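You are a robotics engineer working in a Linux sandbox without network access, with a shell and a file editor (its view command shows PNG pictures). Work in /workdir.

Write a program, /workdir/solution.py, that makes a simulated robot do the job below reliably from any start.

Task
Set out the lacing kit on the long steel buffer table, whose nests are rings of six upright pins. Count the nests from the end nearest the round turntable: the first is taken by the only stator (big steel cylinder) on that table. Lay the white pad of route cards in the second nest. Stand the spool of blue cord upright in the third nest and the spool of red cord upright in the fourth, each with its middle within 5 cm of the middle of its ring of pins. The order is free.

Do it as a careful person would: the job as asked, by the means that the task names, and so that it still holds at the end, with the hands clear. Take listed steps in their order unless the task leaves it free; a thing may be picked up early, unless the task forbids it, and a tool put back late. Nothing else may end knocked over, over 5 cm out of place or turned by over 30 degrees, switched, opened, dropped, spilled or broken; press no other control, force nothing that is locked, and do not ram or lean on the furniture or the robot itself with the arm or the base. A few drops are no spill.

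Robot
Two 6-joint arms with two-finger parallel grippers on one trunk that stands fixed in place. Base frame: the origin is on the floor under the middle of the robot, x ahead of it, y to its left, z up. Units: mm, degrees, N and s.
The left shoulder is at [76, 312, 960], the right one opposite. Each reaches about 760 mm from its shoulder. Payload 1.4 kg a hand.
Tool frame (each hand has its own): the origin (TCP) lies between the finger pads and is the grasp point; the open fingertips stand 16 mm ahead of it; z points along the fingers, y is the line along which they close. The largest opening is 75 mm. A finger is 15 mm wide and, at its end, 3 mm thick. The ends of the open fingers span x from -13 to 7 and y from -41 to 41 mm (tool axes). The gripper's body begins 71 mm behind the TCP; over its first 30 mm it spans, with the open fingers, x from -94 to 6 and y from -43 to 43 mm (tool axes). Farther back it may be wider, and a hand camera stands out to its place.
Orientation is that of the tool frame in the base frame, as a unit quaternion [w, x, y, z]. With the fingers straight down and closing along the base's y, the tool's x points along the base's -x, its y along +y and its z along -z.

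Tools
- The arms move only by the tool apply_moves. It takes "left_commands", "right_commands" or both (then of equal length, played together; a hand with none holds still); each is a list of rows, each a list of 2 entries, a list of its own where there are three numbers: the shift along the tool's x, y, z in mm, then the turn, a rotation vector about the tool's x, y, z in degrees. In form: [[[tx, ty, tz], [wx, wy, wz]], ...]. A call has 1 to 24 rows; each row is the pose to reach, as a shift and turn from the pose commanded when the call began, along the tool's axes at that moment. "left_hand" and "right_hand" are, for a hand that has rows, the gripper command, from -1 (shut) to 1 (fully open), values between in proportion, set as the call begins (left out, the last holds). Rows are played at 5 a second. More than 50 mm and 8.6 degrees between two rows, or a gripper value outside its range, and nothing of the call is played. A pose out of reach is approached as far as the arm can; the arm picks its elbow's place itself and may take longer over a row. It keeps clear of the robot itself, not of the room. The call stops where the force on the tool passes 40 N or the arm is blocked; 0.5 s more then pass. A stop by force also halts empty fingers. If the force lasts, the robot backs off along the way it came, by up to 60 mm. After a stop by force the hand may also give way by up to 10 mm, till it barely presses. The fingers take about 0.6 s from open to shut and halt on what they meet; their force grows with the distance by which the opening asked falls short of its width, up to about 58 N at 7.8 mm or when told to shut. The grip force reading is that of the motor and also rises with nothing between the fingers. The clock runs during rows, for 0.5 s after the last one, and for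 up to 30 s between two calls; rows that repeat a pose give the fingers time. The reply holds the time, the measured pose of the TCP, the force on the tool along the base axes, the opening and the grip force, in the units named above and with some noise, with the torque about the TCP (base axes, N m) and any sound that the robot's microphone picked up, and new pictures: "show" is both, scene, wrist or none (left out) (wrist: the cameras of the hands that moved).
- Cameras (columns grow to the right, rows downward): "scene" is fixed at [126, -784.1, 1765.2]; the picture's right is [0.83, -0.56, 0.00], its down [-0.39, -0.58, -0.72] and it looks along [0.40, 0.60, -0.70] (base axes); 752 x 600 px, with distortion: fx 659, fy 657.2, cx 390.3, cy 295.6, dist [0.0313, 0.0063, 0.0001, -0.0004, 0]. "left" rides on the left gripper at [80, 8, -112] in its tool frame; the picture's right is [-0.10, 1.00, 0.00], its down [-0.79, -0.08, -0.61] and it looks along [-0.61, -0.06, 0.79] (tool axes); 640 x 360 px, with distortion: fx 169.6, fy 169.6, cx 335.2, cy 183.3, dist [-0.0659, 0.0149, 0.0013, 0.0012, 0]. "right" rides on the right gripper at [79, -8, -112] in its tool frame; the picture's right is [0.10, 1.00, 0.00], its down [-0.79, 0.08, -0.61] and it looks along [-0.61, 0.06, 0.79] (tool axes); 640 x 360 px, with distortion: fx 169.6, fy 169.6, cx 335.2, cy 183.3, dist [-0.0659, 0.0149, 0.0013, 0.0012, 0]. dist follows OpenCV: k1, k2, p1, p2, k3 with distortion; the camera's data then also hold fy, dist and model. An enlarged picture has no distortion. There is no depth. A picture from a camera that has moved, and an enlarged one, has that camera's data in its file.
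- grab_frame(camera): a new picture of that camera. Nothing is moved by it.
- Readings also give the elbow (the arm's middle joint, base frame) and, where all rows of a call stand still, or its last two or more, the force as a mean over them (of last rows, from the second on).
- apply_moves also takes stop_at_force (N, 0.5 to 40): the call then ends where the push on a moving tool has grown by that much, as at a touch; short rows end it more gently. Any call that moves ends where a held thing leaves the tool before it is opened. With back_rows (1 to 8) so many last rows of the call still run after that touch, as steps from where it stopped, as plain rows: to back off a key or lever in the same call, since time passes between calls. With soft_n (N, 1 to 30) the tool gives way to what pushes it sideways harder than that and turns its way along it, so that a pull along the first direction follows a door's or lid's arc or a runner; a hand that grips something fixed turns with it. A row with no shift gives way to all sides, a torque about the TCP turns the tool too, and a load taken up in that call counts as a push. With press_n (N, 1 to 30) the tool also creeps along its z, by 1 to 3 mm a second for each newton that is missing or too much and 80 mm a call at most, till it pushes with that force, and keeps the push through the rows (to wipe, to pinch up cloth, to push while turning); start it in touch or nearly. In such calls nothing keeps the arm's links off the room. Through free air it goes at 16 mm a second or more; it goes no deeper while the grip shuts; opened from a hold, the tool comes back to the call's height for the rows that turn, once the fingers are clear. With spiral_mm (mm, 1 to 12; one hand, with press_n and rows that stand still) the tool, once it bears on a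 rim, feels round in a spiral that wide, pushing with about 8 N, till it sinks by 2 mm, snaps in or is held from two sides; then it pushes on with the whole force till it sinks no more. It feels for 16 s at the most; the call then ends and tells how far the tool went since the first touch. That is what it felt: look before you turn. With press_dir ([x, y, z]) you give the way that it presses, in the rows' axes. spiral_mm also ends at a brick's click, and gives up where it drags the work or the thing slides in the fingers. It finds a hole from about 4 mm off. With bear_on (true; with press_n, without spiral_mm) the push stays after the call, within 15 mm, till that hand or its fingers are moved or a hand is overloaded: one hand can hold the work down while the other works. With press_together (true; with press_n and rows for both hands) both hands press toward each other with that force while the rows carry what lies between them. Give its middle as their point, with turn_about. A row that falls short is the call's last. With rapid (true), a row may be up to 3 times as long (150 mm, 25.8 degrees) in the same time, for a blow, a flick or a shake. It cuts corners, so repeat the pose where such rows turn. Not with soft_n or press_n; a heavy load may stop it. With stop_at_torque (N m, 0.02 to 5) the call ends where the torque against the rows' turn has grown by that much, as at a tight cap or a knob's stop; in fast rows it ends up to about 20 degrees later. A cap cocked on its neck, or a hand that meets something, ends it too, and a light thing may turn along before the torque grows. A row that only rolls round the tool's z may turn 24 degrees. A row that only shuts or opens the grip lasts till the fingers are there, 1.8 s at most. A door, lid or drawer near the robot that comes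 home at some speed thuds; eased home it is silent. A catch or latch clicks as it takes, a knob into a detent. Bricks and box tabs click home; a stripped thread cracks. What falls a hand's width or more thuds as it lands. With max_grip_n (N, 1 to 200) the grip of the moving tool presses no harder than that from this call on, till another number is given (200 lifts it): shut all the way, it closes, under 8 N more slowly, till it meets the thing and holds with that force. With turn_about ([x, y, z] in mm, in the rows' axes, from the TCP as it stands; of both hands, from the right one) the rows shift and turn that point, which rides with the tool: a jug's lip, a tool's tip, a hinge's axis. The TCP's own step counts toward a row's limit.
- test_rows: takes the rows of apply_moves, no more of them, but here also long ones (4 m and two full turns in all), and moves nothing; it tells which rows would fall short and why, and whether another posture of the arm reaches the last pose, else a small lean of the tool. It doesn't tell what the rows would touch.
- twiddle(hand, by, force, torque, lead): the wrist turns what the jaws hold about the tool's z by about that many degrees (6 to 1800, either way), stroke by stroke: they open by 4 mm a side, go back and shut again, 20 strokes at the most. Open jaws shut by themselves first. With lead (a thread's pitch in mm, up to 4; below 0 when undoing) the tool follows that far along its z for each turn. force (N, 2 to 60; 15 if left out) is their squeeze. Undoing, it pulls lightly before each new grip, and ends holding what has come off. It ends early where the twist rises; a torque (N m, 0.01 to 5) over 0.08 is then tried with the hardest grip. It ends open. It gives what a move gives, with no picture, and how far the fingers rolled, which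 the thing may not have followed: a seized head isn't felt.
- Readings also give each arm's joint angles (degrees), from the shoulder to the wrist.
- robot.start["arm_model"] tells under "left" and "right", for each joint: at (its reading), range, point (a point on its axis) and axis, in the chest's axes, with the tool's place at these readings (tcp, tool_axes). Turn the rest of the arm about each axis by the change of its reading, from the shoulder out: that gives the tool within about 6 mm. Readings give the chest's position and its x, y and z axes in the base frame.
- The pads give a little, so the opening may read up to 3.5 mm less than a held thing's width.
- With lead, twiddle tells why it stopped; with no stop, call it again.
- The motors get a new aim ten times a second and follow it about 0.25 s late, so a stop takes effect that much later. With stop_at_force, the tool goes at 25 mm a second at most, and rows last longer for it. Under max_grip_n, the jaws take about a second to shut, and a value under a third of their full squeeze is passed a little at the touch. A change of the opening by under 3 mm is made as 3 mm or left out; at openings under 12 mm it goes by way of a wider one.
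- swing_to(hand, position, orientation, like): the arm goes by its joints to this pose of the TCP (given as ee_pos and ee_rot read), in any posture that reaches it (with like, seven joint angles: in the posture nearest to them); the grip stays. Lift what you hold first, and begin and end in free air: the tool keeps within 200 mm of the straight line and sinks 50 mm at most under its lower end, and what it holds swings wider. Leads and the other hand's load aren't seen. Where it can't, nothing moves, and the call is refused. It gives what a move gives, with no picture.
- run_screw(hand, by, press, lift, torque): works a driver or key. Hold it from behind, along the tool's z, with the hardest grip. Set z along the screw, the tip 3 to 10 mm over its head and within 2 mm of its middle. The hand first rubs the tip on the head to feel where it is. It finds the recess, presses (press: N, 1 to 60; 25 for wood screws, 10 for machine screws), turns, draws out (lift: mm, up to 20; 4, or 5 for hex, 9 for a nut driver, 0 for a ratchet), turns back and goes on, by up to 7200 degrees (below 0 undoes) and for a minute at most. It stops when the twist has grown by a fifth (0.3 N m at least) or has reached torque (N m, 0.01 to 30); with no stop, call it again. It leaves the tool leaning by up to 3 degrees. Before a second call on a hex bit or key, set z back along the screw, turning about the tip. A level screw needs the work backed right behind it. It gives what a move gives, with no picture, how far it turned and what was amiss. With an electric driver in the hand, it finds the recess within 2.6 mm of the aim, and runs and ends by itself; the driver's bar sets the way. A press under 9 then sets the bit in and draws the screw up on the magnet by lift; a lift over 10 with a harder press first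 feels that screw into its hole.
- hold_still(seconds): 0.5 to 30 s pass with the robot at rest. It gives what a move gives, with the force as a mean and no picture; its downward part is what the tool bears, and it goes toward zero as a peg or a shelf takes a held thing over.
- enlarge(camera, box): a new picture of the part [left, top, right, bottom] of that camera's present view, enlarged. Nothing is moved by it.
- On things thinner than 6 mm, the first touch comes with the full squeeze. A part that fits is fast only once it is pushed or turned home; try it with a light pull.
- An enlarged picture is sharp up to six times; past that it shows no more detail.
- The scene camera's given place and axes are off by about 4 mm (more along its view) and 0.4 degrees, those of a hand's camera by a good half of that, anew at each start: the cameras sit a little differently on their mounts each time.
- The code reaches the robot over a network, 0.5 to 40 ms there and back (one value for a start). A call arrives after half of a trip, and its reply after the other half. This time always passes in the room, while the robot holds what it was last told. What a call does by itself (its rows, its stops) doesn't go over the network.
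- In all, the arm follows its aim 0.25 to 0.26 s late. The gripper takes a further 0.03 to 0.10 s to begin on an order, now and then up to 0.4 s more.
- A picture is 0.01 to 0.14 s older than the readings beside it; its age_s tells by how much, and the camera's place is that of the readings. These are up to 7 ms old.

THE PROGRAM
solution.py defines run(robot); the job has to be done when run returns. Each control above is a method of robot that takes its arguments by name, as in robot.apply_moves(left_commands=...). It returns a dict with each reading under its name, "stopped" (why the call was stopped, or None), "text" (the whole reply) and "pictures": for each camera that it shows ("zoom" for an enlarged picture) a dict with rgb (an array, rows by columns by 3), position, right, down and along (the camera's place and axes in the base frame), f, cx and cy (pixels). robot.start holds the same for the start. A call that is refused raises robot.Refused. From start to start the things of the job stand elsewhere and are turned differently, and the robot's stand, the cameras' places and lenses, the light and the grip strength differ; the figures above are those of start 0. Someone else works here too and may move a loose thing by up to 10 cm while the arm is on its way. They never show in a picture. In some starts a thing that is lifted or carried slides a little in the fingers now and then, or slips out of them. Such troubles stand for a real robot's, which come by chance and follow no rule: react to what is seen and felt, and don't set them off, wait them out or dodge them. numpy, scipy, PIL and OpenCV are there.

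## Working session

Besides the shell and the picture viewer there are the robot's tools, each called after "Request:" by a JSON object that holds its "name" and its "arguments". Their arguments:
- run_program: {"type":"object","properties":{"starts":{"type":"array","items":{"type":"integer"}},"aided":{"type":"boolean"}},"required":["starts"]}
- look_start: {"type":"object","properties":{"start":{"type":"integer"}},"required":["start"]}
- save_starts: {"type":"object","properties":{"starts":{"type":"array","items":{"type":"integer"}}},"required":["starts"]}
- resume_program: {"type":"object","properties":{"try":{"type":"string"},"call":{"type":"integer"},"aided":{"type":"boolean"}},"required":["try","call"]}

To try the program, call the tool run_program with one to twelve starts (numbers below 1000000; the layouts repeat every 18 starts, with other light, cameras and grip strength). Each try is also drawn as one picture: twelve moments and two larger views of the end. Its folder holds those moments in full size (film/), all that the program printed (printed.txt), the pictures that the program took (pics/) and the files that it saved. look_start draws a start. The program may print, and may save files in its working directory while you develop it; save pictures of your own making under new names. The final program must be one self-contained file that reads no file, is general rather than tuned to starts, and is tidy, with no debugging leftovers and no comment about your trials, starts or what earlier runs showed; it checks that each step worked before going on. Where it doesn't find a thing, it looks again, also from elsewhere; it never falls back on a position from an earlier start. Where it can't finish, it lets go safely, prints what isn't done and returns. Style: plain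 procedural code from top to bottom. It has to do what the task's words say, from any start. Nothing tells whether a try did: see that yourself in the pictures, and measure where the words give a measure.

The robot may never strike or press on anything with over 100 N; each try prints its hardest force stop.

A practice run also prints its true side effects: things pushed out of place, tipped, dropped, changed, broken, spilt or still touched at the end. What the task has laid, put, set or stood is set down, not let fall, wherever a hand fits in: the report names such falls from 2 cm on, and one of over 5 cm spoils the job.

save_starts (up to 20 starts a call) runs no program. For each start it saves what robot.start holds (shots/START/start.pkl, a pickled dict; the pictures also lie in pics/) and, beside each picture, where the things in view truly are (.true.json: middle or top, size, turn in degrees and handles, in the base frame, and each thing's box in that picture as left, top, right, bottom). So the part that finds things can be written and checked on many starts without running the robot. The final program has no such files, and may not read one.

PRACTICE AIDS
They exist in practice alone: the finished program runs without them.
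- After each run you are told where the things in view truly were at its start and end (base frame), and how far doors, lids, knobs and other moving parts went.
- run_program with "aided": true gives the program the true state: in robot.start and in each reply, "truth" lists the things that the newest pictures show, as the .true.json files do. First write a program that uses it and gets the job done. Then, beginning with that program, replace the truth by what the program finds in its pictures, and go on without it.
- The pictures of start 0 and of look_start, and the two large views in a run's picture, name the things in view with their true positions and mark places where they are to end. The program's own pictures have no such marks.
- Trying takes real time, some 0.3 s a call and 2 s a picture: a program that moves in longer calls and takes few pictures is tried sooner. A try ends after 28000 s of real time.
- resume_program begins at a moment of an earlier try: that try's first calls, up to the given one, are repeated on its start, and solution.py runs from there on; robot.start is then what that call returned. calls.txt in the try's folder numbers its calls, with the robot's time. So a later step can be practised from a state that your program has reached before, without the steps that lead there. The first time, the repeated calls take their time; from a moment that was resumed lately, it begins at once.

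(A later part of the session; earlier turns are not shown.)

Request:
{"name": "run_program", "arguments": {"starts": [0,1,2,3,5,7,8,9,10,11,12,16]}}

```text
start 0: the program ran to its end; ended at 346 s after 181 calls; force stops 0; side effects: spool tipped; picture: runs/043_start0/film.png
truly, at the start (base frame, mm): lacing cord spool middle [545.0, -128.0, 1039.0], turned -82.0 degrees; buffer table fourth nest top [532.0, -500.0, 1000.0], turned 90.0 degrees; lacing cord spool middle [626.0, 90.0, 1039.0], turned 172.0 degrees; buffer table third nest top [532.0, -195.0, 1000.0], turned 90.0 degrees; pad of route cards middle [530.0, 350.0, 1210.0], turned 90.0 degrees; buffer table second nest top [532.0, 110.0, 1000.0], turned 90.0 degrees; stator middle [532.0, 415.0, 1152.0], turned 78.0 degrees
truly, at the end (base frame, mm): lacing cord spool middle [533.0, -500.0, 1039.0], turned 161.0 degrees; buffer table fourth nest top [532.0, -500.0, 1000.0], turned 90.0 degrees; lacing cord spool middle [538.0, -194.0, 1039.0], turned -126.0 degrees; buffer table third nest top [532.0, -195.0, 1000.0], turned 90.0 degrees; pad of route cards middle [538.0, 100.0, 1005.0], turned 42.0 degrees; buffer table second nest top [532.0, 110.0, 1000.0], turned 90.0 degrees; stator middle [532.0, 415.0, 1152.0], turned 78.0 degrees
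The right hand takes the red spool from [ 555. -131.] to [ 539. -503.]
The red spool has slipped out of the right hand
The right hand takes the red spool from [ 528. -250.] to [ 539. -503.]
The left hand takes the blue spool from [638.  88.] to [484. 126.]
The blue spool has slipped out of the left hand
The left hand drags the fallen blue spool by [-20.  20.]
The left hand takes the blue spool from [504. 184.] to [484. 126.]
The right hand takes the blue spool from [488. 125.] to [ 542. -198.]
The left hand takes the pad from [ 541.  348. 1209.]
The red spool is in nest 4
The blue spool is in nest 3
The pad is in nest 2

start 1: the program ran to its end; ended at 357 s after 192 calls; force stops 1, the hardest at 40 N; side effects: none; picture: runs/043_start1/film.png
truly, at the start (base frame, mm): lacing cord spool middle [510.0, -248.0, 1039.0], turned -72.0 degrees; buffer table fourth nest top [532.0, -500.0, 1000.0], turned 90.0 degrees; lacing cord spool middle [604.0, 123.0, 1039.0], turned -48.0 degrees; buffer table third nest top [532.0, -195.0, 1000.0], turned 90.0 degrees; pad of route cards middle [530.0, 350.0, 1210.0], turned 90.0 degrees; buffer table second nest top [532.0, 110.0, 1000.0], turned 90.0 degrees; stator middle [532.0, 415.0, 1152.0], turned 78.0 degrees
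truly, at the end (base frame, mm): lacing cord spool middle [535.0, -503.0, 1039.0], turned -89.0 degrees; buffer table fourth nest top [532.0, -500.0, 1000.0], turned 90.0 degrees; lacing cord spool middle [535.0, -195.0, 1039.0], turned -133.0 degrees; buffer table third nest top [532.0, -195.0, 1000.0], turned 90.0 degrees; pad of route cards middle [513.0, 91.0, 1005.0], turned 23.0 degrees; buffer table second nest top [532.0, 110.0, 1000.0], turned 90.0 degrees; stator middle [532.0, 415.0, 1152.0], turned 78.0 degrees
The right hand takes the red spool from [ 510. -253.] to [ 530. -506.]
The red spool has slipped out of the right hand
The right hand takes the red spool from [ 533. -427.] to [ 530. -506.]
The red spool isn't where it was
The right hand takes the red spool from [ 488. -455.] to [ 530. -506.]
The left hand takes the blue spool from [605. 118.] to [473. 128.]
The blue spool has slipped out of the left hand
The left hand takes the blue spool from [559. 108.] to [473. 128.]
The right hand takes the blue spool from [474. 128.] to [ 532. -201.]
The left hand takes the pad from [ 530.  346. 1210.]
The left hand puts the pad down where it is
The left arm stopped: it fell short
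The left arm stopped: stopped in row 5 (left hand): the force on the tool passed its limit at 40 N (the readings are from after the stop); the commanded pose is now the measured one
There is no way to move the pad
There is no way to move the pad
The red spool is in nest 4
The blue spool is in nest 3
Not done: the pad hasn't been set down in nest 2

start 2: the program ran to its end; ended at 239 s after 130 calls; force stops 0; side effects: none; picture: runs/043_start2/film.png
truly, at the start (base frame, mm): lacing cord spool middle [534.0, -169.0, 1039.0], turned 105.0 degrees; buffer table fourth nest top [532.0, -500.0, 1000.0], turned 90.0 degrees; lacing cord spool middle [568.0, 101.0, 1039.0], turned -127.0 degrees; buffer table third nest top [532.0, -195.0, 1000.0], turned 90.0 degrees; pad of route cards middle [530.0, 350.0, 1210.0], turned 90.0 degrees; buffer table second nest top [532.0, 110.0, 1000.0], turned 90.0 degrees; stator middle [532.0, 415.0, 1152.0], turned 78.0 degrees; lacing cord spool middle [532.0, -709.0, 1039.0], turned 90.0 degrees
truly, at the end (base frame, mm): lacing cord spool middle [538.0, -503.0, 1039.0], turned 61.0 degrees; buffer table fourth nest top [532.0, -500.0, 1000.0], turned 90.0 degrees; lacing cord spool middle [537.0, -195.0, 1039.0], turned -170.0 degrees; buffer table third nest top [532.0, -195.0, 1000.0], turned 90.0 degrees; pad of route cards middle [547.0, 91.0, 1005.0], turned 44.0 degrees; buffer table second nest top [532.0, 110.0, 1000.0], turned 90.0 degrees; stator middle [532.0, 415.0, 1152.0], turned 78.0 degrees; lacing cord spool middle [532.0, -709.0, 1039.0], turned 90.0 degrees
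The right hand takes the red spool from [ 529. -167.] to [ 529. -498.]
The red spool has slipped out of the right hand
The right hand takes the red spool from [ 515. -392.] to [ 529. -498.]
The left hand takes the blue spool from [559. 103.] to [524.  75.]
The blue spool has slipped out of the left hand
The right hand takes the blue spool from [492. 108.] to [ 526. -193.]
The left hand takes the pad from [ 519.  351. 1210.]
The red spool is in nest 4
The blue spool is in nest 3
The pad is in nest 2

start 3: the program ran to its end; ended at 278 s after 157 calls; force stops 0; side effects: none; picture: runs/043_start3/film.png
truly, at the start (base frame, mm): lacing cord spool middle [544.0, -220.0, 1039.0], turned 93.0 degrees; buffer table fourth nest top [532.0, -500.0, 1000.0], turned 90.0 degrees; lacing cord spool middle [562.0, 81.0, 1039.0], turned 5.0 degrees; buffer table third nest top [532.0, -195.0, 1000.0], turned 90.0 degrees; pad of route cards middle [530.0, 350.0, 1210.0], turned 90.0 degrees; buffer table second nest top [532.0, 110.0, 1000.0], turned 90.0 degrees; stator middle [532.0, 415.0, 1152.0], turned 78.0 degrees
truly, at the end (base frame, mm): lacing cord spool middle [539.0, -503.0, 1039.0], turned 89.0 degrees; buffer table fourth nest top [532.0, -500.0, 1000.0], turned 90.0 degrees; lacing cord spool middle [540.0, -195.0, 1039.0], turned -65.0 degrees; buffer table third nest top [532.0, -195.0, 1000.0], turned 90.0 degrees; pad of route cards middle [537.0, 105.0, 1005.0], turned 44.0 degrees; buffer table second nest top [532.0, 110.0, 1000.0], turned 90.0 degrees; stator middle [532.0, 415.0, 1152.0], turned 78.0 degrees; lacing cord spool middle [532.0, -759.0, 1039.0], turned 90.0 degrees
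The right hand takes the red spool from [ 540. -209.] to [ 530. -489.]
The red spool has slipped out of the right hand
The right hand takes the red spool from [ 587. -215.] to [ 530. -489.]
The right hand takes the blue spool from [558.  92.] to [ 529. -184.]
The blue spool has slipped out of the right hand
The left hand takes the blue spool from [590. 110.] to [508.  91.]
The right hand takes the blue spool from [515.  89.] to [ 529. -184.]
The left hand takes the pad from [ 527.  361. 1210.]
The red spool is in nest 4
The blue spool is in nest 3
The pad is in nest 2

start 5: the program ran to its end; ended at 111 s after 48 calls; force stops 0; side effects: spool tipped; spool was dropped, not set down; picture: runs/043_start5/film.png
truly, at the start (base frame, mm): lacing cord spool middle [482.0, -224.0, 1039.0], turned -110.0 degrees; buffer table fourth nest top [532.0, -500.0, 1000.0], turned 90.0 degrees; lacing cord spool middle [480.0, 93.0, 1039.0], turned -116.0 degrees; buffer table third nest top [532.0, -195.0, 1000.0], turned 90.0 degrees; pad of route cards middle [530.0, 350.0, 1210.0], turned 90.0 degrees; buffer table second nest top [532.0, 110.0, 1000.0], turned 90.0 degrees; stator middle [532.0, 415.0, 1152.0], turned 78.0 degrees; lacing cord spool middle [532.0, -714.0, 1039.0], turned 90.0 degrees
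truly, at the end (base frame, mm): lacing cord spool middle [964.0, -427.0, 800.0], turned 35.0 degrees; buffer table fourth nest top [532.0, -500.0, 1000.0], turned 90.0 degrees; lacing cord spool middle [480.0, 93.0, 1039.0], turned -116.0 degrees; buffer table third nest top [532.0, -195.0, 1000.0], turned 90.0 degrees; pad of route cards middle [530.0, 350.0, 1210.0], turned 90.0 degrees; buffer table second nest top [532.0, 110.0, 1000.0], turned 90.0 degrees; stator middle [532.0, 415.0, 1152.0], turned 78.0 degrees; lacing cord spool middle [532.0, -714.0, 1039.0], turned 90.0 degrees; short-lead varnished stator middle [58.0, 867.0, 948.0], turned -84.0 degrees
The right hand takes the red spool from [ 488. -226.] to [ 536. -502.]
The red spool isn't where it was
The right hand takes the red spool from [ 566. -233.] to [ 536. -502.]
The red spool has slipped out of the right hand
The red spool is nowhere to be seen
The red spool is nowhere to be seen
There is no way to move the blue spool
There is no way to move the blue spool
There is no way to move the blue spool
The pad's nest isn't free
The pad's nest isn't free
The pad's nest isn't free
Not done: the red spool hasn't been set down in nest 4
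Not done: the blue spool hasn't been set down in nest 3
Not done: the pad hasn't been set down in nest 2

start 7: the program ran to its end; ended at 262 s after 144 calls; force stops 0; side effects: none; picture: runs/043_start7/film.png
truly, at the start (base frame, mm): lacing cord spool middle [577.0, -162.0, 1039.0], turned 8.0 degrees; buffer table fourth nest top [532.0, -500.0, 1000.0], turned 90.0 degrees; lacing cord spool middle [501.0, 51.0, 1039.0], turned 50.0 degrees; buffer table third nest top [532.0, -195.0, 1000.0], turned 90.0 degrees; pad of route cards middle [530.0, 350.0, 1210.0], turned 90.0 degrees; buffer table second nest top [532.0, 110.0, 1000.0], turned 90.0 degrees; stator middle [532.0, 415.0, 1152.0], turned 78.0 degrees
truly, at the end (base frame, mm): lacing cord spool middle [541.0, -503.0, 1039.0], turned -81.0 degrees; buffer table fourth nest top [532.0, -500.0, 1000.0], turned 90.0 degrees; lacing cord spool middle [538.0, -197.0, 1039.0], turned 44.0 degrees; buffer table third nest top [532.0, -195.0, 1000.0], turned 90.0 degrees; pad of route cards middle [541.0, 103.0, 1005.0], turned 44.0 degrees; buffer table second nest top [532.0, 110.0, 1000.0], turned 90.0 degrees; stator middle [532.0, 415.0, 1152.0], turned 78.0 degrees; lacing cord spool middle [532.0, -769.0, 1039.0], turned 90.0 degrees
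The right hand takes the red spool from [ 573. -164.] to [ 526. -502.]
The red spool has slipped out of the right hand
The right hand takes the red spool from [ 628. -136.] to [ 526. -502.]
The right hand takes the blue spool from [498.  49.] to [ 529. -197.]
The blue spool has slipped out of the right hand
The right hand takes the blue spool from [539. -60.] to [ 529. -197.]
The left hand takes the pad from [ 531.  348. 1210.]
The red spool is in nest 4
The blue spool is in nest 3
The pad is in nest 2

start 8: the program ran to its end; ended at 676 s after 355 calls; force stops 0; side effects: spool tipped; picture: runs/043_start8/film.png
truly, at the start (base frame, mm): lacing cord spool middle [458.0, -220.0, 1039.0], turned -23.0 degrees; buffer table fourth nest top [532.0, -500.0, 1000.0], turned 90.0 degrees; lacing cord spool middle [563.0, 92.0, 1039.0], turned 127.0 degrees; pad of route cards middle [530.0, 350.0, 1210.0], turned 90.0 degrees; buffer table second nest top [532.0, 110.0, 1000.0], turned 90.0 degrees; stator middle [532.0, 415.0, 1152.0], turned 78.0 degrees; short-lead varnished stator middle [58.0, 867.0, 948.0], turned -84.0 degrees
truly, at the end (base frame, mm): lacing cord spool middle [538.0, -503.0, 1039.0], turned -35.0 degrees; buffer table fourth nest top [532.0, -500.0, 1000.0], turned 90.0 degrees; lacing cord spool middle [482.0, 106.0, 1035.0], turned 65.0 degrees; buffer table third nest top [532.0, -195.0, 1000.0], turned 90.0 degrees; pad of route cards middle [530.0, 350.0, 1210.0], turned 90.0 degrees; stator middle [532.0, 415.0, 1152.0], turned 78.0 degrees; short-lead varnished stator middle [58.0, 867.0, 948.0], turned -84.0 degrees
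right hand takes the red spool from [ 536. -258.] to [ 535. -500.]
The red spool has slipped out of the right hand
The right hand takes the red spool from [ 622. -330.] to [ 535. -500.]
The left hand takes the blue spool from [566.  93.] to [516.  89.]
The left arm stopped: stopped in row 9 (left hand): the held thing left the tool; the commanded pose is now the measured one
The blue spool has slipped out of the left hand
The left hand drags the fallen blue spool by [-20.   0.]
The left arm stopped: it fell short
The left hand drags the fallen blue spool by [-20. -40.]
The left hand shut to 61.1 mm and doesn't hold the blue spool
The left hand drags the fallen blue spool by [-20. -20.]
The blue spool has slipped out of the left hand
The left hand takes the blue spool from [514.  98.] to [ 519. -178.]
The left arm stopped: it fell short
The left arm stopped: stopped in row 12 (left hand): the held thing left the tool; the commanded pose is now the measured one
The blue spool has slipped out of the left hand
The left hand takes the blue spool from [542. 204.] to [516.  89.]
The right hand takes the blue spool from [525.  85.] to [ 536. -195.]
The right arm stopped: stopped in row 8 (right hand): the held thing left the tool; the commanded pose is now the measured one
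The blue spool has slipped out of the right hand
The right hand takes the blue spool from [502. 127.] to [ 536. -195.]
The right arm stopped: stopped in row 8 (right hand): the held thing left the tool; the commanded pose is now the measured one
The blue spool has slipped out of the right hand
The left hand takes the blue spool from [539. 163.] to [516.  89.]
The left arm stopped: stopped in row 6 (left hand): the held thing left the tool; the commanded pose is now the measured one
The blue spool has slipped out of the left hand
The left hand takes the blue spool from [592.  88.] to [516.  89.]
The left arm stopped: stopped in row 20 (left hand): the held thing left the tool; the commanded pose is now the measured one
The blue spool has slipped out of the left hand
The left hand drags the fallen blue spool by [-100.   80.]
The left hand drags the fallen blue spool by [-20.   0.]
The left hand drags the fallen blue spool by [  0. -20.]
The left hand drags the fallen blue spool by [ 0. 20.]
The pad's nest isn't free
The pad's nest isn't free
The pad's nest isn't free
The red spool is in nest 4
Not done: the blue spool hasn't been set down in nest 3
Not done: the pad hasn't been set down in nest 2

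start 9: the program ran to its end; ended at 297 s after 137 calls; force stops 0; side effects: none; picture: runs/043_start9/film.png
truly, at the start (base frame, mm): lacing cord spool middle [520.0, -224.0, 1039.0], turned -77.0 degrees; buffer table fourth nest top [482.0, -500.0, 1000.0], turned 90.0 degrees; lacing cord spool middle [447.0, 135.0, 1039.0], turned -30.0 degrees; buffer table third nest top [482.0, -195.0, 1000.0], turned 90.0 degrees; pad of route cards middle [480.0, 350.0, 1210.0], turned 90.0 degrees; buffer table second nest top [482.0, 110.0, 1000.0], turned 90.0 degrees; stator middle [482.0, 415.0, 1152.0], turned 78.0 degrees
truly, at the end (base frame, mm): lacing cord spool middle [486.0, -500.0, 1039.0], turned -117.0 degrees; buffer table fourth nest top [482.0, -500.0, 1000.0], turned 90.0 degrees; lacing cord spool middle [470.0, -186.0, 1039.0], turned -73.0 degrees; buffer table third nest top [482.0, -195.0, 1000.0], turned 90.0 degrees; pad of route cards middle [490.0, 97.0, 1005.0], turned 40.0 degrees; buffer table second nest top [482.0, 110.0, 1000.0], turned 90.0 degrees; stator middle [482.0, 415.0, 1152.0], turned 78.0 degrees; lacing cord spool middle [540.0, -805.0, 1039.0], turned 90.0 degrees
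The right hand takes the red spool from [ 515. -218.] to [ 478. -494.]
The red spool has slipped out of the right hand
The right hand takes the red spool from [ 446. -349.] to [ 478. -494.]
The right hand takes the blue spool from [442. 142.] to [ 477. -189.]
The blue spool has slipped out of the right hand
The left hand drags the fallen blue spool by [-20. -20.]
The left hand takes the blue spool from [473. 130.] to [ 460. -172.]
The left hand takes the pad from [ 475.  357. 1209.]
The red spool is in nest 4
The blue spool is in nest 3
The pad is in nest 2

start 10: the program ran to its end; ended at 391 s after 197 calls; force stops 0; side effects: none; picture: runs/043_start10/film.png
truly, at the start (base frame, mm): lacing cord spool middle [529.0, -210.0, 1039.0], turned 149.0 degrees; buffer table fourth nest top [532.0, -500.0, 1000.0], turned 90.0 degrees; lacing cord spool middle [472.0, 158.0, 1039.0], turned -57.0 degrees; buffer table third nest top [532.0, -195.0, 1000.0], turned 90.0 degrees; pad of route cards middle [530.0, 350.0, 1210.0], turned 90.0 degrees; buffer table second nest top [532.0, 110.0, 1000.0], turned 90.0 degrees; stator middle [532.0, 415.0, 1152.0], turned 78.0 degrees
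truly, at the end (base frame, mm): lacing cord spool middle [537.0, -501.0, 1039.0], turned 70.0 degrees; buffer table fourth nest top [532.0, -500.0, 1000.0], turned 90.0 degrees; lacing cord spool middle [547.0, -195.0, 1039.0], turned 121.0 degrees; buffer table third nest top [532.0, -195.0, 1000.0], turned 90.0 degrees; pad of route cards middle [531.0, 109.0, 1005.0], turned 31.0 degrees; buffer table second nest top [532.0, 110.0, 1000.0], turned 90.0 degrees; stator middle [532.0, 415.0, 1152.0], turned 78.0 degrees; lacing cord spool middle [532.0, -724.0, 1039.0], turned 90.0 degrees
The right hand takes the red spool from [ 530. -221.] to [ 534. -511.]
The red spool has slipped out of the right hand
The right hand takes the red spool from [ 567. -213.] to [ 534. -511.]
The red spool isn't where it was
The right hand takes the red spool from [ 503. -166.] to [ 534. -511.]
The right hand takes the blue spool from [472. 149.] to [ 533. -206.]
The blue spool has slipped out of the right hand
The left hand drags the fallen blue spool by [-40. -20.]
The left camera can't make out the table
The blue spool isn't where it was
The left hand drags the fallen blue spool by [-80. -60.]
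The left hand takes the blue spool from [472.  40.] to [512.  72.]
The right hand takes the blue spool from [519.  71.] to [ 533. -206.]
The right hand takes the blue spool from [ 494. -184.] to [ 533. -206.]
The blue spool isn't where it was
The left hand takes the pad from [ 529.  340. 1209.]
The red spool is in nest 4
The blue spool is in nest 3
The pad is in nest 2

start 11: the program ran to its end; ended at 240 s after 112 calls; force stops 0; side effects: spool tipped; spool tipped; spool was dropped, not set down; spool was dropped, not set down; lacing cord spool was let fall 8 cm into its place; lacing cord spool was let fall 12 cm into its place; picture: runs/043_start11/film.png
truly, at the start (base frame, mm): lacing cord spool middle [502.0, -248.0, 1039.0], turned -117.0 degrees; buffer table fourth nest top [482.0, -500.0, 1000.0], turned 90.0 degrees; lacing cord spool middle [542.0, 108.0, 1039.0], turned 87.0 degrees; buffer table third nest top [482.0, -195.0, 1000.0], turned 90.0 degrees; pad of route cards middle [480.0, 350.0, 1210.0], turned 90.0 degrees; buffer table second nest top [482.0, 110.0, 1000.0], turned 90.0 degrees; stator middle [482.0, 415.0, 1152.0], turned 78.0 degrees; lacing cord spool middle [426.0, -805.0, 1039.0], turned 90.0 degrees
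truly, at the end (base frame, mm): 
The right hand takes the red spool from [ 503. -249.] to [ 483. -501.]
The red spool has slipped out of the right hand
The right hand takes the red spool from [ 492. -492.] to [ 483. -501.]
The right arm stopped: stopped in row 5 (right hand): the held thing left the tool; the commanded pose is now the measured one
The red spool has slipped out of the right hand
The right hand takes the red spool from [ 477. -418.] to [ 483. -501.]
The left hand takes the blue spool from [543. 108.] to [464.  90.]
The blue spool has slipped out of the left hand
The blue spool is nowhere to be seen
The blue spool is nowhere to be seen
The pad's nest isn't free
The pad's nest isn't free
The pad's nest isn't free
The red spool is in nest 4
Not done: the blue spool hasn't been set down in nest 3
Not done: the pad hasn't been set down in nest 2

start 12: the program ran to its end; ended at 379 s after 201 calls; force stops 0; side effects: none; picture: runs/043_start12/film.png
truly, at the start (base frame, mm): lacing cord spool middle [527.0, -126.0, 1039.0], turned -2.0 degrees; buffer table fourth nest top [532.0, -500.0, 1000.0], turned 90.0 degrees; lacing cord spool middle [547.0, 134.0, 1039.0], turned -3.0 degrees; buffer table third nest top [532.0, -195.0, 1000.0], turned 90.0 degrees; pad of route cards middle [530.0, 350.0, 1210.0], turned 90.0 degrees; buffer table second nest top [532.0, 110.0, 1000.0], turned 90.0 degrees; stator middle [532.0, 415.0, 1152.0], turned 78.0 degrees; lacing cord spool middle [532.0, -707.0, 1039.0], turned 90.0 degrees
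truly, at the end (base frame, mm): lacing cord spool middle [535.0, -501.0, 1039.0], turned -17.0 degrees; buffer table fourth nest top [532.0, -500.0, 1000.0], turned 90.0 degrees; lacing cord spool middle [537.0, -195.0, 1039.0], turned -91.0 degrees; buffer table third nest top [532.0, -195.0, 1000.0], turned 90.0 degrees; pad of route cards middle [544.0, 95.0, 1005.0], turned 43.0 degrees; buffer table second nest top [532.0, 110.0, 1000.0], turned 90.0 degrees; stator middle [532.0, 415.0, 1152.0], turned 78.0 degrees; lacing cord spool middle [532.0, -707.0, 1039.0], turned 90.0 degrees
The right hand takes the red spool from [ 527. -125.] to [ 533. -499.]
The red spool has slipped out of the right hand
The right hand takes the red spool from [ 547. -411.] to [ 533. -499.]
The left hand takes the blue spool from [547. 135.] to [512.  91.]
The blue spool isn't where it was
The right hand takes the blue spool from [464. 129.] to [ 533. -194.]
The blue spool has slipped out of the right hand
The right hand drags the fallen blue spool by [-40.  40.]
The left hand takes the blue spool from [494.  70.] to [512.  91.]
The right hand takes the blue spool from [521.  88.] to [ 533. -194.]
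The left hand takes the pad from [ 529.  352. 1210.]
The red spool is in nest 4
The blue spool is in nest 3
The pad is in nest 2

start 16: the program ran to its end; ended at 277 s after 142 calls; force stops 0; side effects: spool tipped; picture: runs/043_start16/film.png
truly, at the start (base frame, mm): lacing cord spool middle [473.0, -68.0, 1039.0], turned 104.0 degrees; buffer table fourth nest top [532.0, -400.0, 1000.0], turned 90.0 degrees; lacing cord spool middle [590.0, 223.0, 1039.0], turned 110.0 degrees; buffer table third nest top [532.0, -95.0, 1000.0], turned 90.0 degrees; pad of route cards middle [530.0, 450.0, 1210.0], turned 90.0 degrees; buffer table second nest top [532.0, 210.0, 1000.0], turned 90.0 degrees; stator middle [532.0, 515.0, 1152.0], turned 78.0 degrees
truly, at the end (base frame, mm): lacing cord spool middle [535.0, -399.0, 1039.0], turned -44.0 degrees; lacing cord spool middle [533.0, -100.0, 1039.0], turned 85.0 degrees; pad of route cards middle [536.0, 212.0, 1005.0], turned 28.0 degrees; buffer table second nest top [532.0, 210.0, 1000.0], turned 90.0 degrees; stator middle [532.0, 515.0, 1152.0], turned 78.0 degrees; lacing cord spool middle [532.0, -748.0, 1039.0], turned 90.0 degrees
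The right hand takes the red spool from [465. -70.] to [ 525. -402.]
The red spool has slipped out of the right hand
The right hand drags the fallen red spool by [-20.   0.]
The right hand takes the red spool from [ 558. -102.] to [ 525. -402.]
The left hand takes the blue spool from [583. 222.] to [525. -97.]
The blue spool has slipped out of the left hand
The left hand takes the blue spool from [580. 204.] to [525. -97.]
The left hand takes the pad from [ 523.  451. 1210.]
The red spool is in nest 4
The blue spool is in nest 3
The pad is in nest 2
```

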